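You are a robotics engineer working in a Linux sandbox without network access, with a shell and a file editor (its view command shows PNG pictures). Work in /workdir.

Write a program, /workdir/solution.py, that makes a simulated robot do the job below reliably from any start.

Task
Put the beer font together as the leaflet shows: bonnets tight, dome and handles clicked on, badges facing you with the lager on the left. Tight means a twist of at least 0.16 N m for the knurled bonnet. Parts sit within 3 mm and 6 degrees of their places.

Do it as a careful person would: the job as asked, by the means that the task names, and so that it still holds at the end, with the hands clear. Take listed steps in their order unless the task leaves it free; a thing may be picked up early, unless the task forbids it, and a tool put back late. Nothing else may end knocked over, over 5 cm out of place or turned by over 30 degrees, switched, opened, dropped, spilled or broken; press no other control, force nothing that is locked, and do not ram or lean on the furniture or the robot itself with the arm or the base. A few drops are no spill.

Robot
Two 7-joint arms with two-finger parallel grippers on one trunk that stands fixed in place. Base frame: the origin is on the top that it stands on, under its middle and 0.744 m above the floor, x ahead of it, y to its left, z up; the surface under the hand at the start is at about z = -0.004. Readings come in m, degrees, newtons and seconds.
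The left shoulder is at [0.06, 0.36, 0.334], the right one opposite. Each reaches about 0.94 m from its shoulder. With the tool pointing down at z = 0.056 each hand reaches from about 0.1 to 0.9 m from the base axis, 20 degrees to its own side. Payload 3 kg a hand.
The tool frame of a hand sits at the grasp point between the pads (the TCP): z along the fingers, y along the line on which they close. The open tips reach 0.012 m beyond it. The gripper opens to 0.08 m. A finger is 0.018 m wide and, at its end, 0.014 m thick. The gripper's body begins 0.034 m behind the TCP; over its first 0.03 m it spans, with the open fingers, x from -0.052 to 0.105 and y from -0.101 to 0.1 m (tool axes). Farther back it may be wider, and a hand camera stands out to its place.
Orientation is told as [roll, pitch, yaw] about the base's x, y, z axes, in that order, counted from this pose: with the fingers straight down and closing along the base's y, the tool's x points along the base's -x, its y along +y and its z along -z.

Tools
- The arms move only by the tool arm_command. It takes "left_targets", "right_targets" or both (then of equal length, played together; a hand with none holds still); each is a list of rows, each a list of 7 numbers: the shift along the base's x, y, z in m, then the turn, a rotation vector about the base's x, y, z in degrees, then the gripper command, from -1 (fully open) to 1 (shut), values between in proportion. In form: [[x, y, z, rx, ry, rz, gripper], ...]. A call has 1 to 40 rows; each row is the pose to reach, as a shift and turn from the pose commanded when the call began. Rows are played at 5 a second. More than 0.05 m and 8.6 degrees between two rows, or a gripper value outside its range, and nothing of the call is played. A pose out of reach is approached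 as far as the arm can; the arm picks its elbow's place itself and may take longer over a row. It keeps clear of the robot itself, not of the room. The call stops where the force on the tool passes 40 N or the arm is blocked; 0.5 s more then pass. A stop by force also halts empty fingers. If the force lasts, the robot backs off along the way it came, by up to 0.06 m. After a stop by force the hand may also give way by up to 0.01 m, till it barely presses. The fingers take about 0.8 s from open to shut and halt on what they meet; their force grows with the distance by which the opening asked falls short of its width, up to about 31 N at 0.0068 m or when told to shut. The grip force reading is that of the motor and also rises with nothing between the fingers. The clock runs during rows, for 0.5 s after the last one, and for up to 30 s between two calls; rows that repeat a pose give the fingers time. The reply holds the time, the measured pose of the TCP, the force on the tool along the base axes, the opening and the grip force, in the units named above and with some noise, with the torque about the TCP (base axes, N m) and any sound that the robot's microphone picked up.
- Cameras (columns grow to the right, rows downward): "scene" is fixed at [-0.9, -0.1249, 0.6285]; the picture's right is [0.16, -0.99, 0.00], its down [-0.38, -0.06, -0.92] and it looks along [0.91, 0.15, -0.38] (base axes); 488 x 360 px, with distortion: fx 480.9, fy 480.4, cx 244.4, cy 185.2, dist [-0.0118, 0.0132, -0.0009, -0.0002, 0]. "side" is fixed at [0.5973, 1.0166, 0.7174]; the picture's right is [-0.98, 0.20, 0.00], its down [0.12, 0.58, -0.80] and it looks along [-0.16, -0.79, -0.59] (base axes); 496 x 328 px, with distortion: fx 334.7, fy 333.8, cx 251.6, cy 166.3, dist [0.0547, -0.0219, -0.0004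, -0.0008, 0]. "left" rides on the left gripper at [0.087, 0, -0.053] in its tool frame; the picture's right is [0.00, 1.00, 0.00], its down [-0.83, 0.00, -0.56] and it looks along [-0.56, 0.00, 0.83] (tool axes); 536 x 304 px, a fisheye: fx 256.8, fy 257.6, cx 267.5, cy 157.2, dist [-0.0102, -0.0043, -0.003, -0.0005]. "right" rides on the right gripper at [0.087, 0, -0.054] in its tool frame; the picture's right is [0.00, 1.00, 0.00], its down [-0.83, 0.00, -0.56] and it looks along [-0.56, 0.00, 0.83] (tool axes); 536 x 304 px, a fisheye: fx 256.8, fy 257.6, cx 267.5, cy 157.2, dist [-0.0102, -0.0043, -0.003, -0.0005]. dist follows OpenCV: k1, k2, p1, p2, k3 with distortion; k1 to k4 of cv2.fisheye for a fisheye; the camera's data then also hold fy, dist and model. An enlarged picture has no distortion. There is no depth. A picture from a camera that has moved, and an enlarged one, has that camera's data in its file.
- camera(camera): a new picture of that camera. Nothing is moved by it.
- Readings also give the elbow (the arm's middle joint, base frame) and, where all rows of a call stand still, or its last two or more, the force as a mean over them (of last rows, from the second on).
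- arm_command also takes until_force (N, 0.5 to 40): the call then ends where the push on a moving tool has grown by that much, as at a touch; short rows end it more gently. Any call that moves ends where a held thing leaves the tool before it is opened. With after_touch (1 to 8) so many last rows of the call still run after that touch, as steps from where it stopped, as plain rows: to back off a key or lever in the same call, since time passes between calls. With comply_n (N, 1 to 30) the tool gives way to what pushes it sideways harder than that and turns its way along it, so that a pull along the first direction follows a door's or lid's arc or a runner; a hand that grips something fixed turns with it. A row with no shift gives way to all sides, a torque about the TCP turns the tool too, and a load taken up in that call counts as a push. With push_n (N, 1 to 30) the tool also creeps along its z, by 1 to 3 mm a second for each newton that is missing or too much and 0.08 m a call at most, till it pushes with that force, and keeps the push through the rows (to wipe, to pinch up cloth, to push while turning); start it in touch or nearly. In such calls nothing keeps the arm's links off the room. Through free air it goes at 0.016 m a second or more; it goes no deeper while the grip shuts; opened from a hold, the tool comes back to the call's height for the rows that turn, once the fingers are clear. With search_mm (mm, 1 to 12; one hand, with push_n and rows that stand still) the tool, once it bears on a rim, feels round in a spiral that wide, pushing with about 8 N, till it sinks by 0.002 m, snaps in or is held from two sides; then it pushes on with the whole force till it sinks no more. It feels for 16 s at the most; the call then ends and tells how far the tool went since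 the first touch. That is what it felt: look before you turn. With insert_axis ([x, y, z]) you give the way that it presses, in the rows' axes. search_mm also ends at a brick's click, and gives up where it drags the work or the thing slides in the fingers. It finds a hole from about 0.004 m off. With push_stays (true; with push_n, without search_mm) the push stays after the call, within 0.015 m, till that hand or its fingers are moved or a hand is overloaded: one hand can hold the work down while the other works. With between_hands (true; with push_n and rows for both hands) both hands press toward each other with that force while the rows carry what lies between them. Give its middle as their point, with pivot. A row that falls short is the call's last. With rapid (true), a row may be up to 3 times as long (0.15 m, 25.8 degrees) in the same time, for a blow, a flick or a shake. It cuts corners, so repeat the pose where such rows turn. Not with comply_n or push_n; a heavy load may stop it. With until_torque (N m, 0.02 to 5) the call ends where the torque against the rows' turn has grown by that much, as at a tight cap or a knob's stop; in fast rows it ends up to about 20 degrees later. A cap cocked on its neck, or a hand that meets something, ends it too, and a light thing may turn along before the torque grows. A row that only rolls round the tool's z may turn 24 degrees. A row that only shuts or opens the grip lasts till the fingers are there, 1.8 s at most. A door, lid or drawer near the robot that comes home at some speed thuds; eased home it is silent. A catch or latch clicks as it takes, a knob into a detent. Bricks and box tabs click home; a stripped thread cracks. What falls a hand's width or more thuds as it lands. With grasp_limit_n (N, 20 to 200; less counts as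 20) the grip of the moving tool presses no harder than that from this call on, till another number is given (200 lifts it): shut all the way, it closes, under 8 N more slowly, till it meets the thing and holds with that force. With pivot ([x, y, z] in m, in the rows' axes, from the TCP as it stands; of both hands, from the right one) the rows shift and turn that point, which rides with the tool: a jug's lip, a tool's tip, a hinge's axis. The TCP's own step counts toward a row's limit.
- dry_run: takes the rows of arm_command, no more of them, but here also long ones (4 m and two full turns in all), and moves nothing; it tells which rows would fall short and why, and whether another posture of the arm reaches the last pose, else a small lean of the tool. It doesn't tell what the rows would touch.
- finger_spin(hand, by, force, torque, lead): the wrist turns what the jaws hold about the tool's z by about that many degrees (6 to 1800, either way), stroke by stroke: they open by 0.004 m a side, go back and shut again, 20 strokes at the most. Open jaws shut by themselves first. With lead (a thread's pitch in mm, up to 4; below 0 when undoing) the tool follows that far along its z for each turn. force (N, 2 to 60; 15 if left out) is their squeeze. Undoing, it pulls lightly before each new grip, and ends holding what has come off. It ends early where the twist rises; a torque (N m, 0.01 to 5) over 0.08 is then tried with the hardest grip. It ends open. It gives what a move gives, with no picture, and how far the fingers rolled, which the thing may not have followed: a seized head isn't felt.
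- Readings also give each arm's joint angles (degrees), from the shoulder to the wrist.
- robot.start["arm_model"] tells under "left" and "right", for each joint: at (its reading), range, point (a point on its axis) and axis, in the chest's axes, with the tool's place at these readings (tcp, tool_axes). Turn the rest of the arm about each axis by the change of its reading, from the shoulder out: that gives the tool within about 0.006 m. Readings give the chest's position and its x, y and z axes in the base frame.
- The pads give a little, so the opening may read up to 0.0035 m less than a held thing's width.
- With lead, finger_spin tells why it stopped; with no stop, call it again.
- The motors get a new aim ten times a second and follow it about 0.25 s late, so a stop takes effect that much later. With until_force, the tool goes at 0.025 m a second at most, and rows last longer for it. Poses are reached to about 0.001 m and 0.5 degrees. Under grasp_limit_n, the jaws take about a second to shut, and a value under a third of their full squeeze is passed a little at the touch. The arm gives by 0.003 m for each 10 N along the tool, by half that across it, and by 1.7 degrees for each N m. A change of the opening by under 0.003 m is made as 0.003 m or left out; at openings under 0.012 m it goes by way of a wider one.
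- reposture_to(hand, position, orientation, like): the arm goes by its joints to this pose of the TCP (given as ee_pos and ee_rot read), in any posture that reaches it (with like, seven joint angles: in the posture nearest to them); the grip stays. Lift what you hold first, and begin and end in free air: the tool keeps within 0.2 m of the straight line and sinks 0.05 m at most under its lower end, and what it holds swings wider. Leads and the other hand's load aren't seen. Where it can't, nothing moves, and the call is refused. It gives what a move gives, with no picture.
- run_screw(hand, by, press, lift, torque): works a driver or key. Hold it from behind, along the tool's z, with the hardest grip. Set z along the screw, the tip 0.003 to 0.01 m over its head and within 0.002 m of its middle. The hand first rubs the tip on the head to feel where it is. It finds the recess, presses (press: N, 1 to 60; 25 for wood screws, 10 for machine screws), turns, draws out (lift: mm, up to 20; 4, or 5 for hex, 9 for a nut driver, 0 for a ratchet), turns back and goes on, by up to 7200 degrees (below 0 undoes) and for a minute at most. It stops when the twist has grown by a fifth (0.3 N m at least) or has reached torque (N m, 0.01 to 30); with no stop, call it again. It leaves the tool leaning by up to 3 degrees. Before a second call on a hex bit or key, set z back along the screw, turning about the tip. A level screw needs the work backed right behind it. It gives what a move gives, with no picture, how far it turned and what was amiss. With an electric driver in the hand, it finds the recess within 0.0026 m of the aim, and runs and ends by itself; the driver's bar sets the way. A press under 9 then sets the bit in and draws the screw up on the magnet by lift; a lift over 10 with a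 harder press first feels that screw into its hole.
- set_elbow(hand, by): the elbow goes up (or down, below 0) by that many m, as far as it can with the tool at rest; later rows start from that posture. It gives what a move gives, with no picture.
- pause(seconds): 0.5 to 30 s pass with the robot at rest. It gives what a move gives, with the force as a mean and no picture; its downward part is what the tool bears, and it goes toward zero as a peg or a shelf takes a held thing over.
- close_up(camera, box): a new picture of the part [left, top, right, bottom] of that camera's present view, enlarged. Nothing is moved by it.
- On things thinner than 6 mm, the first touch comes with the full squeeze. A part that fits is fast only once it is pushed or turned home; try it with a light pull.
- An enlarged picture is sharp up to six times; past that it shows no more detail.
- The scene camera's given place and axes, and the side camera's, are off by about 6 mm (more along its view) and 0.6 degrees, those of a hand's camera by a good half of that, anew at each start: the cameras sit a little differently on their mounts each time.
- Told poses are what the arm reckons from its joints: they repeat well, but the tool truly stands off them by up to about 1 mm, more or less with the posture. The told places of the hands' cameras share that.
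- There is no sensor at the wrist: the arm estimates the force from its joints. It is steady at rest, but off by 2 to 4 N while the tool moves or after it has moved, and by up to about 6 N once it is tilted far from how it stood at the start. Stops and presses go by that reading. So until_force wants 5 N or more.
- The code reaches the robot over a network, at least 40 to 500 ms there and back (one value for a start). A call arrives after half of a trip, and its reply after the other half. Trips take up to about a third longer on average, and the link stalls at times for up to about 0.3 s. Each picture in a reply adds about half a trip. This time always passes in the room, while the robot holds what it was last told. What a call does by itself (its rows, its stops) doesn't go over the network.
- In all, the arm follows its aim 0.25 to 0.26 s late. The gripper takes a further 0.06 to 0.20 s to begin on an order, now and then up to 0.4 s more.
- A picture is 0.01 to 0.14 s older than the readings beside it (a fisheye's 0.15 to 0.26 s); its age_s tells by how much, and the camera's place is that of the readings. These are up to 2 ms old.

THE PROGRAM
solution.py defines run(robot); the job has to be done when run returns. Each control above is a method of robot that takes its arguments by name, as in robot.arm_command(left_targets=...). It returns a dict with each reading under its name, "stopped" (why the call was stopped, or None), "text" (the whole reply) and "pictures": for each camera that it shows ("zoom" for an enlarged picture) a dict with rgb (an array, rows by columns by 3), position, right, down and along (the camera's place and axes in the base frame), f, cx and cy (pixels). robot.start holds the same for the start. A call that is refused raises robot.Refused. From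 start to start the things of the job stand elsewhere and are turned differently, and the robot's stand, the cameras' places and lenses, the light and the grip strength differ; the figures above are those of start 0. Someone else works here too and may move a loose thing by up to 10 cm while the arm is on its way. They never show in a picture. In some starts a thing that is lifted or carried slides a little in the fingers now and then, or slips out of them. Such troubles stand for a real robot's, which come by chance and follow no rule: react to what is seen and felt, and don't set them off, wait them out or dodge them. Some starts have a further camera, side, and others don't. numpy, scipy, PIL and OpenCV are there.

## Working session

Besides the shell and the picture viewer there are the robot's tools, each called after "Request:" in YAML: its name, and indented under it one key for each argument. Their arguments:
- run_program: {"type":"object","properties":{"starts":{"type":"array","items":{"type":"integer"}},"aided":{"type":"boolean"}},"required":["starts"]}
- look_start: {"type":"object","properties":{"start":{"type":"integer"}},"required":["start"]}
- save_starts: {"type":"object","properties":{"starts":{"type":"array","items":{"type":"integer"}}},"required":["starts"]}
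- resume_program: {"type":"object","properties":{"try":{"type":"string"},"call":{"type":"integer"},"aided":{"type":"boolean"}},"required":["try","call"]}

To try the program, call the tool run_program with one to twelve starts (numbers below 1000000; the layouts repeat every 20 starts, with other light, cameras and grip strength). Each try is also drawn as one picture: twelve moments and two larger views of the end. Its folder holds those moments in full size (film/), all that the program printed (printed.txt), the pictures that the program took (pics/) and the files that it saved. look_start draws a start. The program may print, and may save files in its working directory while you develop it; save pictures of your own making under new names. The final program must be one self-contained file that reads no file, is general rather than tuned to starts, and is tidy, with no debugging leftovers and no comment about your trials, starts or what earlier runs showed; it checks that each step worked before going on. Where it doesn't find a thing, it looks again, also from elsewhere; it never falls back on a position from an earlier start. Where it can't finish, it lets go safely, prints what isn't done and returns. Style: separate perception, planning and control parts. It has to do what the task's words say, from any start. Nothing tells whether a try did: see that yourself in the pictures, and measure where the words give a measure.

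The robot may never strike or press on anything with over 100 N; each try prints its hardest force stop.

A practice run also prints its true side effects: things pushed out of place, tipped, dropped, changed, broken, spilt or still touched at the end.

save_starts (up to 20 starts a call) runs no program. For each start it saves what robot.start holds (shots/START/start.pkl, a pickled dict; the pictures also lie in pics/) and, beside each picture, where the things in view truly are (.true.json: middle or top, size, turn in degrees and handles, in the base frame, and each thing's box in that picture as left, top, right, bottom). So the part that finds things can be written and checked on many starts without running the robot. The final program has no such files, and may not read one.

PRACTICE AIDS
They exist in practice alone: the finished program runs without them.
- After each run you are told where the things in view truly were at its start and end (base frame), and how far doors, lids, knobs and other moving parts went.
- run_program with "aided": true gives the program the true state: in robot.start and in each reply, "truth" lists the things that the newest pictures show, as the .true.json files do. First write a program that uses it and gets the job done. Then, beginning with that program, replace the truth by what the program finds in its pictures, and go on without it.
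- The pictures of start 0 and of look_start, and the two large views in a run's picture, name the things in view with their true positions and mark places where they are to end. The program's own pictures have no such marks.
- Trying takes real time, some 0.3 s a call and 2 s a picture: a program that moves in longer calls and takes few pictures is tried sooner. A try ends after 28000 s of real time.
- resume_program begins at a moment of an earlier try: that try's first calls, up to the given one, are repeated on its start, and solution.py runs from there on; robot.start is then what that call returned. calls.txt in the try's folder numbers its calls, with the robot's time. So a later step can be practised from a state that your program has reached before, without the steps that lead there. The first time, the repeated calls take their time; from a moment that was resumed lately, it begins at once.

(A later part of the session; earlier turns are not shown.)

```bash
cd /workdir; cat src/i_plan.py
```

```text
class Place(NamedTuple):
    """A pose for a part, the height from which it is lowered, and the side that it comes from."""
    pose: np.ndarray
    height: float = 0.03
    away: np.ndarray = 0.04 * UP


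class Step(NamedTuple):
    """One step of the leaflet: a part and its seat in the font's drawing.

    Above the height of mouth the part is in free air; below that of snag it has found its way in.
    """
    title: str
    kind: str
    seat: tuple
    mouth: float
    snag: float

    def place(self, font):
        depth = (self.mouth - self.seat[2]) * font.scale * MM
        if self.kind in ("tray", "grid"):
            return Place(font.frame(*self.seat), depth + 0.02, font.pose[:3, :3] @ (-0.04, 0, 0.03))
        return Place(font.frame(*self.seat), depth + 0.03)

    def has_entered(self, font, part):
        """Whether a part has found its way into the seat."""
        foot = font.drawn(part.origin)
        return (length(foot[:2] - self.seat[:2]) < 4 and foot[2] < self.snag + 1
                and angle_between(part.axis, UP) < 20)

    def is_home(self, font, part):
        """Whether a part sits as it should.

        A seal need only be in, for the piston seats it. A piston may lean until its bonnet is on.
        """
        if self.kind == "seal":
            return self.has_entered(font, part)
        seated = part.at(font.frame(*self.seat))
        proud = 0.0035 if self.kind in ("tray", "grid") else 0.0022
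        aside, lean = (0.0045, 9) if self.kind == "piston" else (0.003, 4)
        return (length((part.ball()[0] - seated.ball()[0])[:2]) < aside
                and (part.corners() - seated.corners())[:, 2].max() < proud
                and angle_between(part.axis, UP) < lean)


class Hold(NamedTuple):
    """The tool's pose on a part, the part's width there, and how much this is to be avoided.

    With a skew, the tool comes askew by that much, and its pads turn the part as they close.
    """
    grip: np.ndarray
    width: float
    cost: float = 0.0
    skew: np.ndarray = np.eye(4)


class Approach(NamedTuple):
    """Tool poses that lead to a grasp or a place, the posture for the first, and the opening."""
    poses: np.ndarray = None
    posture: np.ndarray = None
    opening: float = 0.0
    cost: float = math.inf


class Plan(NamedTuple):
    """How to take a part. With a stopover, it is to be set down there, not on its seat."""
    part: Thing
    arm: "Arm"
    hold: Hold
    approach: Approach
    stopover: Place = None


FINGER_TIP, WIDEST = 12.0, 0.08
MAKESHIFT = 5.0  # holds that cost this much will do to move a part, but not to fit it


def from_above(floor, tilt, yaw=0, x=0.0, y=0.0, depth=7.0):
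    """A grip on an upright part, with the finger tips reaching down to floor (mm)."""
    angle = math.radians(tilt)
    height = floor + (FINGER_TIP - depth) * math.cos(angle) + PAD_HALF * abs(math.sin(angle))
    return (shift(x * MM, y * MM, height * MM) @ turn("z", yaw) @ turn("y", tilt) @ DOWNWARD
            @ shift(0, 0, -depth * MM))


def from_aside(height, bite, tilt):
    """A grip on a lying part, with the finger tips reaching bite (mm) past its axis."""
    angle = math.radians(tilt)
    back = max(PAD_HALF * (abs(math.sin(angle)) + abs(math.cos(angle))) - bite, 0)
    return (shift(math.copysign(back, tilt) * MM, 0, height * MM) @ turn("y", tilt) @ DOWNWARD
            @ shift(0, 0, -PAD_MIDDLE * MM))


def either_way(*values):
    return sorted({sign * value for value in values for sign in (1, -1)})


def slant(tilt):
    """How much a tilt is to be avoided. One below zero also flattens the camera's view."""
    return tilt if tilt > 0 else -2 * tilt


def tray_holds(size):
    for tilt, way, along in lattice((0, 15, -15, 30, -30, 45), (90, -90), either_way(0, 20, 45, 68)):
        yield Hold(from_above(8.5 * size, tilt, way, 43.7 * size, along * size), 2.7,
                   slant(tilt) / 35 + abs(along) / 60)
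    for tilt, way in lattice((0, 15, -15, 30, 45), (0, 180)):
        yield Hold(from_above(6 * size, tilt, way, 0, 85.4 * size), 9.3, 1.2 + slant(tilt) / 40)


def grid_holds():
    for tilt, yaw in lattice((0, 10, -10, 18, -18, 28, 40, 50), range(0, 180, 15)):
        yield Hold(from_above(5.5, tilt, yaw), 16, slant(tilt) / 25)


def badge_holds(size):
    tilts = (0, 15, -15, 30, -30, 45, 60)
    for tilt, yaw, along in lattice(tilts, (90, -90), either_way(0, 13)):
        yield Hold(from_above(58 * size - 20, tilt, yaw, 0, along), 8,
                   slant(tilt) / 50 + abs(along) / 20)
    for tilt, yaw in lattice(tilts, (0, 180)):
        yield Hold(from_above(58 * size - 13, tilt, yaw), 52, 1 + slant(tilt) / 50)


def rod_holds(size, top, reach, middle, bite, width):
    """Holds on a piston or a handle, which may stand or lie."""
    for tilt in (0, 15, -15, 30, -30, 45):
        yield Hold(from_above(top * size - reach, tilt), width, slant(tilt) / 25)
    for tilt, along in lattice(either_way(45, 60, 75, 90, 105), either_way(0, 0.15)):
        yield Hold(from_aside((middle + along * top) * size, bite * size, tilt), width,
                   2 + abs(abs(tilt) - 75) / 100 + 4 * abs(along))
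    for tilt, skew, along in lattice(either_way(50, 70, 90, 110, 130), either_way(0, 20, 40),
                                     (0.3, 0.5, 0.75)):
        height, angle = along * top * size, math.radians(abs(skew))
        yield Hold(from_aside(height, 4.5, tilt),
                   (width + 3 + 2 * PAD_HALF * math.sin(angle)) / math.cos(angle),
                   MAKESHIFT + abs(abs(tilt) - 90) / 60 + 2 * angle + abs(along - 0.5),
                   shift(0, 0, height * MM) @ turn("x", skew) @ shift(0, 0, -height * MM))
    for floor, yaw, aside in lattice((-4, -1, 1), (0, 180), either_way(0, 3, 6)):
        endwise = shift(0, 0, top * size * MM / 2) @ turn("x", 90) @ from_above(floor, 0, yaw, aside)
        yield Hold(endwise, top, MAKESHIFT + 2.5 + floor / 4 + abs(aside) / 10)


def ring_holds(size, floor, width):
    """Holds on a seal, a bonnet or the dome."""
    for tilt in (0, 10, -10, 20, -20, 30):
        yield Hold(from_above(floor * size, tilt), width, (abs(tilt) + slant(tilt)) / 16)
    for tilt in (-30, 40, 50, 60):
        yield Hold(from_above(floor * size - 2, tilt, depth=PAD_MIDDLE), width,
                   MAKESHIFT + abs(tilt) / 50)


def holds(part):
    """The ways to hold a part, but for those that its symmetry adds. The best come first."""
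    size = part.scale
    drawn = {"tray": tray_holds(size), "grid": grid_holds(),
             "lager badge": badge_holds(size), "cider badge": badge_holds(size),
             "piston": rod_holds(size, 50, 15, 38, 4.8, 12),
             "handle": rod_holds(size, 72, 24, 44, 8, 24),
             "seal": ring_holds(size, 3.5, 15.4), "bonnet": ring_holds(size, 5, 34),
             "dome": ring_holds(size, 9.5, 52)}[part.kind]
    body = body_points(0.02)
    return sorted((hold._replace(width=hold.width * size * MM) for hold in drawn
                   if part.distance(apply(part.pose @ hold.grip, body)).min() > 0.002),
                  key=lambda hold: hold.cost)


def present_hold(arm):
    return Hold(inverse(arm.load.pose), arm.width + 0.0015)


def on_level(part):
    """A part as it would rest on a bare top, over the origin."""
    return resting(part.kind, KINDS[part.kind].rests[int(is_lying(part))], part.scale)[0]


def tool_poses(part, hold):
    """The tool's poses for a hold, one for each turn that leaves the part as it is."""
    if is_round(part):
        step = 5 if is_lying(part) else 10
    else:
        step = 360 if part.kind.endswith("badge") else 180
    turns = np.array([turn("z", yaw) for yaw in range(0, 360, step)])
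    return part.pose @ turns @ hold.skew @ hold.grip


def clears_table(part, hold):
    """Whether a hold leaves the hand above a bare top on which the part rests."""
    hand = np.vstack([finger_points(hold.width, 0.1), body_points(0.3)])
    return carried(tool_poses(part, hold), hand)[..., 2].min(1).max() > 0.001


def off_the_feet(part):
    """A small shift that takes a part away from the foot of an arm, if it lies against one."""
    away = ((part.surface(0.005)[:, None] - FEET * MM) * [1, 1, 0]).reshape(-1, 3)
    nearest = away[length(away).argmin()]
    return unit(nearest) * np.clip(0.105 - length(nearest), 0, 0.012)


def way_to_grasp(grasp, part, aside, short):
    """Two poses to look from, the grasp, and two that lead out."""
    far, near, rise, back = (0.046, 0.03, 0.006, 0.03) if short else (0.086, 0.036, 0.035, 0.04)
    lifted = shift(aside + max(rise, 0.02 * part.kind.endswith("badge")) * UP) @ grasp
    return np.array([grasp @ shift(0, 0, -far), grasp @ shift(0, 0, -near), grasp, lifted,
                     lifted @ shift(0, 0, -back)])


def way_to_place(seated, place, short):
    """Two poses to look from, the one at the place, and two that lead out."""
    above, clear = shift(0, 0, place.height) @ seated, seated @ shift(0, 0, -0.035)
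    away = shift(place.away * (0.2 if short else 1))
    aside = shift(0, 0.03 * (seated[2, 2] > -0.6), 0)  # a level hand's load hides the place
    return np.array([away @ above @ aside, above, seated, clear, away @ clear])


class Planner:
    """Chooses arms, holds and ways that keep clear of the scene."""

    SPARE_OPENINGS = ((0.014, 0), (0.008, 0.5), (0.004, 1.5))

    def __init__(self, scene, arms):
        self.scene, self.arms = scene, arms
        self.failures = []
        self.berth = Thing("berth", berth_shape(), np.eye(4))

    def obstacles(self, without=None):
        return [*self.scene.things(without), self.berth]

    def space(self, arm, opening=None, load=None, without=None):
        others = [other.obstacle() for other in self.arms if other is not arm]
        return Space(arm.kinematics, self.obstacles(without) + others, self.scene.table,
                     opening or arm.width, load)

    def shun(self, arm, approach):
        """Makes approaches like one that has failed less welcome."""
        self.failures.append((arm, approach.poses[2]))

    def misgivings(self, arm, tools):
        return sum(2.5 * (length(tools[:, :3, 3] - pose[:3, 3]) < 0.03)
                   * np.exp(-((tools - pose)[:, :3, :3] ** 2).sum((1, 2)) / 0.3)
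                   for failed, pose in self.failures if failed is arm)

    def approaches(self, arm, part, grips, way, thorough, without):
        """For each hold on a part, the easiest approach that follows the way."""
        best = [Approach()] * len(grips)
        if not grips:
            return best
        tools = np.array([tool_poses(part, hold) for hold in grips])
        widths = np.array([hold.width for hold in grips])
        space = self.space(arm, without=without)
        owners, turns = np.nonzero((tools[..., 2, 2] < 0.3) & (np.abs(tools[..., 2, 1]) < 0.55))
        tools = tools[owners, turns]
        free = space.gap(carried(tools, body_points(0.03))) > 0.003
        tools, owners = tools[free], owners[free]
        for short, dislike in ((False, 0), (True, 1.2)):
            rows = np.flatnonzero([best[owner].cost > dislike + 1.5 for owner in owners])
            ways = np.reshape([way(tool, short=short) for tool in tools[rows]], (-1, 5, 4, 4))
            openings, costs = self.ease_of_hand(arm, space, ways, widths[owners[rows]], part)
            rows, ways, openings, costs = (values[np.isfinite(costs)]
                                           for values in (rows, ways, openings, costs))
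            postures, strain = space.reach(ways, thorough)
            costs += strain + dislike
            for owner, *approach in zip(owners[rows], ways, postures, openings,
                                        costs + costs ** 2 / 5):
                best[owner] = min(best[owner], Approach(*approach), key=lambda one: one.cost)
        return best

    def ease_of_hand(self, arm, space, ways, widths, part):
        """For each way: the best opening, and a cost for little room and for a blocked view."""
        openings, costs = np.zeros(len(ways)), np.full(len(ways), np.inf)
        for width, (spare, dislike) in itertools.product(set(widths), self.SPARE_OPENINGS):
            rows = np.flatnonzero((widths == width) & (costs > dislike) & (width + spare <= WIDEST))
            found = dislike + space.tightness(ways[rows][:, (2, 1, 3)],
                                              finger_points(width + spare, 0.005), 0.0008, 0.002,
                                              table=False)
            openings[rows[found < costs[rows]]] = width + spare
            costs[rows] = np.minimum(costs[rows], found)
        rows = np.isfinite(costs)
        eyes = (ways[rows, 1] @ arm.camera.mount)[:, :3, 3]
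        sight = np.linspace(eyes, part.ball()[0], 24, axis=1)[:, :-5]
        costs[rows] += (space.tightness(ways[rows], body_points(0.014), 0.003, 0.01)
                        + 1.5 * (space.gap(sight, table=False) < 0.002)
                        + self.misgivings(arm, ways[rows, 2]))
        return openings, costs

    def to_grasp(self, arm, part, grips, thorough=False, pose=None):
        there = part if pose is None else part.at(pose)
        way = functools.partial(way_to_grasp, part=there, aside=off_the_feet(there))
        return self.approaches(arm, there, grips, way, thorough, part)

    def to_place(self, arm, part, grips, place, thorough=False):
        return self.approaches(arm, part.at(place.pose), grips,
                               functools.partial(way_to_place, place=place), thorough, part)

    def to_fit(self, parts, place, thorough):
        """The cost and plan of the easiest way to take one of the parts straight to a place."""
        lowest, plan = math.inf, None
        every = [hold for hold in holds(parts[0]) if hold.cost < MAKESHIFT]
        for first, last in ((0, 1), (1, 6), (6, 36), (36, None)):
            for arm, part in itertools.product(self.arms, parts):
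                grips = [hold for hold in every[first:last] if hold.cost + 0.3 < lowest]
                pairs = [(hold, grasp) for hold, grasp
                         in zip(grips, self.to_grasp(arm, part, grips, thorough))
                         if hold.cost + grasp.cost < lowest]
                seats = self.to_place(arm, part, [hold for hold, _ in pairs], place, thorough)
                for (hold, grasp), seat in zip(pairs, seats):
                    cost = hold.cost + grasp.cost + seat.cost + 0.4 * arm.parked
                    if cost < lowest:
                        lowest, plan = cost, Plan(part, arm, hold, grasp)
        return lowest, plan

    def to_regrasp(self, part):
        """The easiest plan to take hold of a part where it sits, from above if that can be."""
        every, plan = [hold for hold in holds(part) if hold.cost < MAKESHIFT], None
        for grips, thorough in ((every[:12], False), (every, True)):
            plans = [Plan(part, arm, hold, approach) for arm in self.arms
                     for hold, approach in zip(grips, self.to_grasp(arm, part, grips, thorough))]
            plan = min(plans, key=lambda plan: (3 * plan.hold.cost + plan.approach.cost
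                                                + 0.4 * plan.arm.parked))
            if plan.approach.cost < math.inf:
                break
        return plan

    def free_spots(self, part, seat):
        """Poses in which the part might rest on the open table, the roomiest and nearest first."""
        scene, level, found, chosen = self.scene, on_level(part), [], []
        obstacles = [*self.obstacles(part), part.at(seat.pose)]
        spots = scene.within(lattice(np.arange(0.1, 0.66, 0.03), span(0.54, 0.03), [scene.table]))
        for yaw in range(0, 360 if is_lying(level) else 1 if is_round(level) else 180, 30):
            turned = level.at(turn("z", yaw) @ level.pose)
            points = (spots[:, None] + turned.surface(0.03)).reshape(-1, 3)
            room = np.min([other.distance(points).reshape(len(spots), -1).min(1)
                           for other in obstacles], 0)
            costs = 0.02 / np.clip(room, 0.001, 0.08) + length(spots - part.origin)
            found += [(costs[index], shift(spots[index]) @ turned.pose)
                      for index in np.flatnonzero(room > 0.018)]
        for _, pose in sorted(found, key=lambda pair: pair[0]):
            if all(length(difference(pose, other) * np.repeat([1, 0.1], 3)) > 0.08
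                   for other in chosen):
                chosen.append(pose)
                yield pose

    def best_holds(self, part, grips, find):
        """For each arm, its few best holds, each with its cost and approach."""
        return {arm: sorted(((hold.cost + approach.cost, hold, approach) for hold, approach
                             in zip(grips, find(arm, part, grips, thorough=True))
                             if approach.cost < math.inf), key=lambda entry: entry[0])[:3]
                for arm in self.arms}

    def to_shift(self, part, seat):
        """The cost and plan of the easiest way to set a part down where it can be taken well."""
        grips = [hold for hold in holds(part) if clears_table(on_level(part), hold)]
        takes = self.best_holds(part, grips, self.to_grasp)
        if not any(takes.values()):
            return math.inf, None
        seats = self.best_holds(part, [hold for hold in grips if hold.cost < MAKESHIFT],
                                functools.partial(self.to_place, place=seat))
        lowest, plan, usable = math.inf, None, 0
        for pose in itertools.islice(self.free_spots(part, seat), 60):
            onward = math.inf
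            for arm, entries in seats.items():
                grasps = self.to_grasp(arm, part, [hold for _, hold, _ in entries], pose=pose)
                onward = min([onward, *(e[0] + grasp.cost for e, grasp in zip(entries, grasps))])
            for arm, entries in takes.items():
                entries = [entry for entry in entries if entry[0] + onward < lowest]
                downs = self.to_place(arm, part, [Hold(*e[1][:2]) for e in entries], Place(pose))
                for (cost, hold, grasp), down in zip(entries, downs):
                    if cost + down.cost + onward < lowest - 0.2:
                        lowest = cost + down.cost + onward
                        plan = Plan(part, arm, hold, grasp, Place(pose))
            usable += plan is not None
            if usable > 10:
                break
        return lowest + 1.5, plan

    def choose(self, parts, step):
        """The plan for the next move toward a step, or None."""
        seat = step.place(self.scene.font)
        cost, plan = self.to_fit(parts, seat, False)
        if cost > 4:
            cost, plan = self.to_fit(parts, seat, True)
        for part in parts:
            if cost > 5.5:
                cost, plan = min((cost, plan), self.to_shift(part, seat), key=lambda pair: pair[0])
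        return plan

    def adjusted(self, plan, seen):
        """A plan's approach, moved to where its part is now seen; None if that won't do."""
        approach, tools = plan.approach, tool_poses(seen, plan.hold)
        steps = np.array([difference(approach.poses[2], tool) for tool in tools])
        changes = length(steps * np.repeat([1, 0.03], 3))
        ways = tools[:, None] @ inverse(approach.poses[2]) @ approach.poses
        near = np.flatnonzero(changes < 0.02)
        space = self.space(plan.arm, without=seen)
        openings, costs = self.ease_of_hand(plan.arm, space, ways[near],
                                            np.full(len(near), plan.hold.width), seen)
        costs += 100 * changes[near] + space.follow(ways[near][:, 1:],
                                                    np.tile(plan.arm.posture, (len(near), 1)))[1]
        if np.isfinite(costs).any():
            return approach._replace(poses=ways[near[costs.argmin()]],
                                     opening=openings[costs.argmin()])
        return approach._replace(poses=ways[changes.argmin()]) if changes.min() < 0.003 else None

    def to_seat(self, arm, step):
        """The approach for an arm's load to its seat; if there is no room, to just above that."""
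        place = step.place(self.scene.font)
        for rise in (0, 0.002, 0.005):
            approach = self.to_place(arm, arm.load, [present_hold(arm)],
                                     place._replace(pose=shift(rise * UP) @ place.pose), True)[0]
            if approach.cost < math.inf:
                break
        return approach

    def allows(self, arm, poses):
        """Whether an arm, as it stands, can go through these poses with its hand's body clear."""
        space, way = self.space(arm), np.array([poses])
        return (space.tightness(way, body_points(0.014), 0.001, 0)
                + space.follow(way, arm.posture[None])[1])[0] < math.inf

    def to_set_down(self, arm, wanted, seat):
        """The place and approach for an arm's load: the wanted place, or else any that is free."""
        part = arm.load.at(wanted.pose)
        others = map(Place, itertools.islice(self.free_spots(part, seat), 60))
        for place in itertools.chain([wanted], others):
            approach = self.to_place(arm, part, [present_hold(arm)], place, place is wanted)[0]
            if approach.cost < math.inf:
                break
        return place, approach

    def to_view(self, arm, target, distance, direction=UP):
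        """A posture from which the arm's camera sees a point from about that direction."""
        slants = [(0, 0), *lattice((15, 30, 45), range(0, 360, 45))]
        poses, dislikes = [], []
        for (slant, bearing), yaw, pitch in itertools.product(slants, range(0, 360, 30), (0, 25)):
            outward = (turn("z", bearing) @ turn("y", slant))[:3, 2]
            pose = turn("z", yaw) @ turn("y", pitch) @ DOWNWARD
            camera = pose @ arm.camera.mount
            off_axis = angle_between(-outward, camera[:3, :3] @ (0, -0.15, 1))
            if off_axis < 14:
                poses.append(shift(target + distance * outward - camera[:3, 3]) @ pose)
                dislikes.append(angle_between(outward, direction) / 20 + off_axis / 40)
        space, poses = self.space(arm), np.array(poses)
        free = space.tool_gap(poses) > 0.02
        postures, costs = space.reach(poses[free, None])
        costs += np.array(dislikes)[free]
        return postures[costs.argmin()] if np.isfinite(costs).any() else None

    def to_survey(self, arm):
        """Postures from which the arm's camera overlooks its half of the table."""
        sign, poses = SIDES[arm.side], []
        for x, y, yaw in ((0.38, 0.48, 10), (0.5, 0.22, -15), (0.36, 0.04, -50), (0.17, 0.12, -65)):
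            pose = turn("z", yaw * sign) @ turn("y", 25) @ DOWNWARD
            poses.append(shift((x, y * sign, 0.53) - (pose @ arm.camera.mount)[:3, 3]) @ pose)
        postures, costs = self.space(arm).reach(np.array(poses)[:, None])
        return postures[np.isfinite(costs)]


class UnknownScene:
    """Stands in for the scene until it has been seen: nothing on the table is this tall."""

    table = 0.29

    @staticmethod
    def things(without=None):
        return [Thing("stand", stand_shape(), np.eye(4))]
```

```bash
cd /workdir; cat src/o_fitter.py src/p_job.py
```

```text
class Handler:
    """Takes parts up and sets them down. Its forces are in newtons."""

    TOUCH, BUMP = 7, 12
    GENTLE, UNLIMITED = 20, 200

    def __init__(self, rig):
        self.rig, self.planner, self.scene = rig, rig.planner, rig.scene
        self.haven = None

    @contextlib.contextmanager
    def visit(self, arm, approach):
        """Brings an arm to the start of an approach, and back out if something there goes wrong."""
        if approach.cost == math.inf:
            raise Setback(f"the {arm.side} arm has no room")
        if not arm.load and arm.opening != approach.opening:
            arm.set_opening(approach.opening)
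        self.haven = None
        try:
            self.rig.go(arm, approach.posture)
            yield
        except Setback as setback:
            if isinstance(setback, Obstruction):
                self.planner.shun(arm, approach)
            if self.haven is not None and arm.miss(self.haven) > 0.003:
                arm.push(self.haven, 0.05)
            raise

    def advance(self, arm, pose, force=None):
        """Moves to a pose in free air, which becomes the one to fall back on."""
        arm.move(pose, 0.05, force)
        self.haven = pose

    def look_in(self, arm, approach, balls):
        """Views of balls in the room, taken from two places on the way in."""
        views = []
        for pose in approach.poses[:2]:
            self.advance(arm, pose, self.BUMP)
            for view in arm.camera.views_of(balls):
                view.hand += [arm.held] if arm.load else []
                views.append(view)
        return views

    def inspect(self, plan):
        """Looks closely at a plan's part, and returns it as it is seen."""
        scene, part = self.scene, plan.part
        views = self.look_in(plan.arm, plan.approach, framing(part, 0.01))
        score, seen = find_from_near(part, views, scene.near(part, views))
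        scene.loose.remove(part)
        if score < 0.22:
            scene.disprove(part)
            raise Setback(f"the {part.kind} is not where it was")
        scene.loose.append(seen)
        return seen

    def take(self, plan):
        arm = plan.arm
        with self.visit(arm, plan.approach):
            seen = self.inspect(plan)
            approach = self.grasp(plan, seen)
            self.scene.loose.remove(seen)
            self.haven = approach.poses[3]
            for pose in approach.poses[3:]:
                self.advance(arm, pose)
        self.check_load(arm)

    def grasp(self, plan, part):
        """Closes the fingers on a part as it was just seen. Returns the approach that it took."""
        arm, hold, approach = plan.arm, plan.hold, self.planner.adjusted(plan, part)
        if approach is None:
            raise Setback(f"the {part.kind} lies otherwise than it seemed")
        near, grasp = approach.poses[1:3]
        if approach.opening != arm.opening:
            arm.set_opening(approach.opening)
        arm.move(near, within=0.001)
        if arm.push(grasp, 0.025, self.TOUCH):
            arm.lower(-0.001, 0.025)
        if arm.miss(grasp) > 0.003:
            raise Obstruction("the fingers meet something")
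        slack = apply(inverse(arm.pose), grasp[:3, 3]) * [1, 0, 1]
        arm.set_opening(0.0, grasp_limit_n=self.GENTLE if part.kind == "seal" else self.UNLIMITED)
        least = 0.3 if hold.cost >= MAKESHIFT or part.kind == "seal" else 0.85
        if not max(least * hold.width - 0.0015, 0.001) < arm.width < 1.1 * hold.width + 0.0015:
            arm.set_opening(approach.opening)
            raise Obstruction(f"the fingers did not close on the {part.kind}")
        arm.load = part.at(shift(slack) @ inverse(hold.grip))
        arm.source = Place(shift(off_the_feet(part)) @ part.pose)
        return approach

    def check_load(self, arm):
        """Looks at how the load sits in the fingers, and notes where it was lost if it is gone."""
        views = arm.camera.views_of(framing(arm.held, 0.008))
        if arm.width < 0.001:
            self.scene.mislaid.append(arm.held)
            arm.load = None
            raise Setback(f"the {self.scene.mislaid[-1].kind} has slipped out of the fingers")
        score, seen = find_in_hand(arm.held, views)
        if score > 0.2:
            arm.load = arm.load.at(inverse(views[0].tool) @ seen.pose)

    def let_go(self, arm, approach):
        """Opens the fingers, and returns the two poses that lead out."""
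        arm.load = None
        arm.set_opening(approach.opening)
        return shift(arm.pose[:3, 3] - approach.poses[2, :3, 3]) @ approach.poses[3:]

    def set_down(self, arm, wanted, seat):
        """Sets the load down at the wanted place, or else where there is room."""
        place, approach = self.planner.to_set_down(arm, wanted, seat)
        with self.visit(arm, approach):
            self.advance(arm, approach.poses[1], self.BUMP)
            self.check_load(arm)
            part = arm.load.at(place.pose)
            lowest, floor = (thing.surface(0.01)[:, 2].min() for thing in (arm.held, part))
            arm.lower(lowest - floor + (0.0005 if part.kind == "seal" else 0.006), 0.015,
                      self.TOUCH)
            self.scene.loose.append(part)
            for pose in self.let_go(arm, approach):
                self.advance(arm, pose)

    def put_back(self, arm, seat):
        """Empties a hand: where its load came from, else where there is room, else right below."""
        for _ in range(3):
            with contextlib.suppress(Setback):
                if arm.load:
                    self.check_load(arm)
                    self.set_down(arm, arm.source, seat)
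        if arm.load:
            above = arm.aim
            arm.lower(above[2, 3] - self.scene.table, 0.025, self.TOUCH)
            self.scene.mislaid.append(arm.held)
            arm.load = None
            arm.set_opening(arm.width + 0.012)
            arm.push(above, 0.05)


class Fitter(Handler):
    """Puts parts on their seats and makes them fast."""

    FIRM = 29
    TIGHT = 0.3  # N m; the leaflet's 0.16 with a margin for the error of the reading
    FASTENED = ("piston", "bonnet", "dome", "handle")

    def install(self, arm, step):
        """Puts the load on its seat. Says whether it is then felt and seen to be home."""
        approach = self.planner.to_seat(arm, step)
        with self.visit(arm, approach):
            font = self.sight_seat(arm, step, approach)
            seat = approach.poses[2] @ arm.load.pose
            seat[:3, 3] = font.point(step.seat)
            arm.heard = ""
            if not any(self.enter(arm, step, font, seat) for _ in range(2)):
                raise Obstruction(f"the {step.title} does not go in")
            self.scene.fitted[step] = arm.load.at(seat)
            return self.secure(arm, step, font, approach)

    def mend(self, step):
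        """Looks again at a part that may not be home, and fastens it anew if it is in its seat."""
        scene, part = self.scene, self.scene.fitted[step]
        plan = self.planner.to_regrasp(part)
        with self.visit(plan.arm, plan.approach):
            views = self.look_in(plan.arm, plan.approach, framing(part, 0.025))
            font = scene.font_near(step.seat, views)
            seen = self.seen_on_seat(step, font, views)
            if seen and step.is_home(font, seen) and step.kind != "bonnet":
                return True
            if seen and step.has_entered(font, seen) and step.kind in self.FASTENED:
                scene.fitted[step] = part.at(shift(seen.ball()[0] - part.ball()[0]) @ part.pose)
                return self.secure(plan.arm, step, font, self.grasp(plan, scene.fitted[step]))
        del scene.fitted[step]
        (scene.loose if seen else scene.mislaid).append(seen or part)
        raise Setback(f"the {step.title} is not in its place")

    def sight_seat(self, arm, step, approach):
        seated = arm.load.at(self.scene.font.frame(*step.seat))
        height = self.scene.font.point(0, 0, (step.mouth + step.snag) / 2)[2]
        balls = [((*middle[:2], height), radius) for middle, radius in framing(seated, 0.015)]
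        return self.scene.font_near(step.seat, self.look_in(arm, approach, balls))

    def seen_on_seat(self, step, font, views):
        """The step's part as the views show it at its seat, or None."""
        part = self.scene.fitted[step].at(font.frame(*step.seat))
        others = [font, *(thing for other, thing in self.scene.fitted.items() if other != step)]
        score, seen = find_seated(part, views, others)
        if score > (0.35 if step.kind == "seal" else 0.18):
            return seen
        return part if step.kind == "seal" and shows_seal(views, font, step.seat) else None

    def enter(self, arm, step, font, seat):
        """Lowers the load into its seat, feeling for the way if need be. Says if it went in."""
        self.check_load(arm)
        seated = seat @ inverse(arm.load.pose)
        hover = shift(((step.mouth - step.seat[2]) * font.scale + 4) * MM * UP) @ seated
        if not self.planner.allows(arm, [hover, shift(0.002 * UP) @ seated]):
            raise Setback(f"the {step.kind} has shifted too far in the fingers")
        arm.move(hover, force=self.BUMP)
        if step.kind == "seal":
            arm.push(seated, 0.01, self.TOUCH)
            return True
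        force = self.FIRM if step.kind == "piston" else self.TOUCH
        for feel in (False, True):
            if feel:
                arm.play(np.zeros((3, 6)), push_n=10, search_mm=4, insert_axis=[0, 0, -1])
            arm.lower(arm.aim[2, 3] - seated[2, 3] + 0.012, 0.012, force)
            if font.drawn(arm.held.origin)[2] < step.snag + (1 if feel else 0):
                return True
        arm.move(shift(0.02 * UP) @ hover, 0.03)
        return False

    def secure(self, arm, step, font, approach):
        """Fastens a seated load and withdraws. Says whether it is felt and seen to be home."""
        try:
            fast = self.fasten(arm, step, font)
        finally:
            way_out = self.let_go(arm, approach)
        views = []
        for pose in way_out:
            self.advance(arm, pose)
            views += arm.camera.views_of(framing(self.scene.fitted[step], 0.012))
        seen = self.seen_on_seat(step, font, views)
        return fast and seen is not None and step.is_home(font, seen)

    def fasten(self, arm, step, font):
        """Screws, presses or clicks the load home. Says if it was felt or heard to get there."""
        if step.kind == "bonnet":
            aside = length((arm.pose[:3, 3] - font.point(step.seat))[:2])
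            return aside < 0.002 and angle_between(arm.pose[:3, 2], -UP) < 2.5 and self.screw(arm)
        if step.kind in self.FASTENED:
            arm.lower(arm.aim[2, 3] - arm.pose[2, 3], 0.02)
            arm.lower(0.028, 0.008, self.FIRM)
        elif step.kind != "seal":
            play = (font.point(step.seat) - arm.held.origin) * [1, 1, 0]
            arm.push(shift(0.6 * play + 0.001 * UP) @ arm.aim, 0.005)
        return step.kind not in ("dome", "handle") or "snap" in arm.heard

    def screw(self, arm):
        """Runs the bonnet down, then twists it once more to measure that it is tight."""
        start, posture = arm.pose, arm.posture
        for _ in range(3):
            if arm.call("finger_spin", hand=arm.side, by=1800, force=15, torque=self.TIGHT,
                        lead=1.5):
                break
        arm.opening = arm.width
        grasp = shift((arm.pose[2, 3] - start[2, 3]) * UP) @ start
        halfway = arm.kinematics.tool((posture + arm.posture) / 2)[0]
        for degrees in (-math.degrees(difference(start, halfway)[5]), -20, -10):
            arm.move(grasp @ turn("z", degrees))
        arm.set_opening(0.0)
        twist = np.radians(np.outer(np.arange(1, 31), [0, 0, 0, 0, 0, -0.7]))
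        return "torque" in (arm.play(twist, until_torque=self.TIGHT) or "")


def leaflet_steps():
    steps = [Step("drip tray", "tray", (TRAY_X, 0, 6.4), 11, 8.4),
             Step("drip grid", "grid", (TRAY_X, 0, 23), 31, 24.3)]
    for side, sign in SIDES.items():
        steps += [Step(f"{side} {kind}", kind, (TAP_X, sign * TAP_Y, height), mouth, snag)
                  for kind, height, mouth, snag in (("seal", TAP_TOP - 3, TAP_TOP, TAP_TOP),
                                                    ("piston", 195, 219, 204),
                                                    ("bonnet", 202.8, 245, 216))]
    steps.append(Step("dome", "dome", (0, 0, 227.3), COLUMN_TOP, 231.8))
    steps += [Step(kind, kind, (0, SIDES[side] * TAP_Y, 211), SLOT_TOP, 215)
              for kind, side in (("lager badge", "left"), ("cider badge", "right"))]
    steps += [Step(f"{side} handle", "handle", (TAP_X, sign * TAP_Y, 228), 245, 238)
              for side, sign in SIDES.items()]
    return steps


class Job:
    """Works through the leaflet."""

    ATTEMPTS, DOUBTS = 14, 4

    def __init__(self, robot):
        self.rig = Rig(robot)
        self.scout = Scout(self.rig)
        self.steps, self.done = leaflet_steps(), []
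        self.fitter = None

    def prepare(self):
        self.scout.take_stock([step.kind for step in self.steps])
        self.fitter = Fitter(self.rig)

    def seat_of(self, part):
        scene = self.rig.scene
        steps = [step for step in self.steps if step.kind == part.kind]
        return min(steps, key=lambda step: step in scene.fitted).place(scene.font)

    def parts_for(self, step):
        """The loose parts that would do for a step. Whatever is missing is looked for first."""
        scene = self.rig.scene
        while scene.mislaid:
            part = scene.mislaid.pop()
            self.scout.find(part.kind, part.ball()[0])
        if all(part.kind != step.kind for part in scene.loose):
            self.scout.find(step.kind)
        parts = [part for part in scene.loose if part.kind == step.kind]
        if not parts:
            raise Impasse(f"no {step.kind} is to be found")
        return parts

    def plans_for(self, step, parts):
        """Plans to clear the seat, to move the step's part, and to make room around that part."""
        scene, planner = self.rig.scene, self.rig.planner
        for other in scene.beside(parts[0].at(step.place(scene.font).pose), 0.006):
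            yield planner.to_shift(other, self.seat_of(other))[1]
        yield planner.choose(parts, step)
        for other in scene.beside(parts[0], 0.06):
            yield planner.to_shift(other, self.seat_of(other))[1]

    def attempt(self, step):
        """Moves one part, or mends the step's own. Says whether the step is done by that."""
        scene, fitter = self.rig.scene, self.fitter
        if step in scene.fitted:
            return fitter.mend(step)
        parts = self.parts_for(step)
        plan = next(filter(None, self.plans_for(step, parts)), None)
        if plan is None:
            scene.loose.remove(parts[0])
            scene.disprove(parts[0])
            raise Setback(f"the {step.kind} is out of reach where it seems to be")
        seat = self.seat_of(plan.part)
        try:
            fitter.take(plan)
            if plan.stopover is None:
                return fitter.install(plan.arm, step)
            fitter.set_down(plan.arm, plan.stopover, seat)
            return False
        finally:
            fitter.put_back(plan.arm, seat)

    def do(self, step):
        """Works at a step. Says whether it is done; if not, its part is at least on the seat."""
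        doubts = 0
        for _ in range(self.ATTEMPTS):
            try:
                if self.attempt(step):
                    return True
            except Setback as setback:
                print(f"{step.title}: {setback}")
            doubts += step in self.rig.scene.fitted
            if doubts == self.DOUBTS:
                return False
        raise Impasse(f"the {step.title} has failed too often")

    def run(self):
        try:
            self.prepare()
            for step in self.steps:
                if self.do(step):
                    self.done.append(step)
                    print(f"{step.title}: done")
        except (Impasse, Setback) as reason:
            print(f"Stopped: {reason}.")
        for arm in self.rig.arms:
            with contextlib.suppress(Setback):
                self.rig.park(arm)
        undone = [step.title for step in self.steps if step not in self.done]
        print("Not done: " + ", ".join(undone) if undone else "The font is put together.")


def run(robot):
    Job(robot).run()
```

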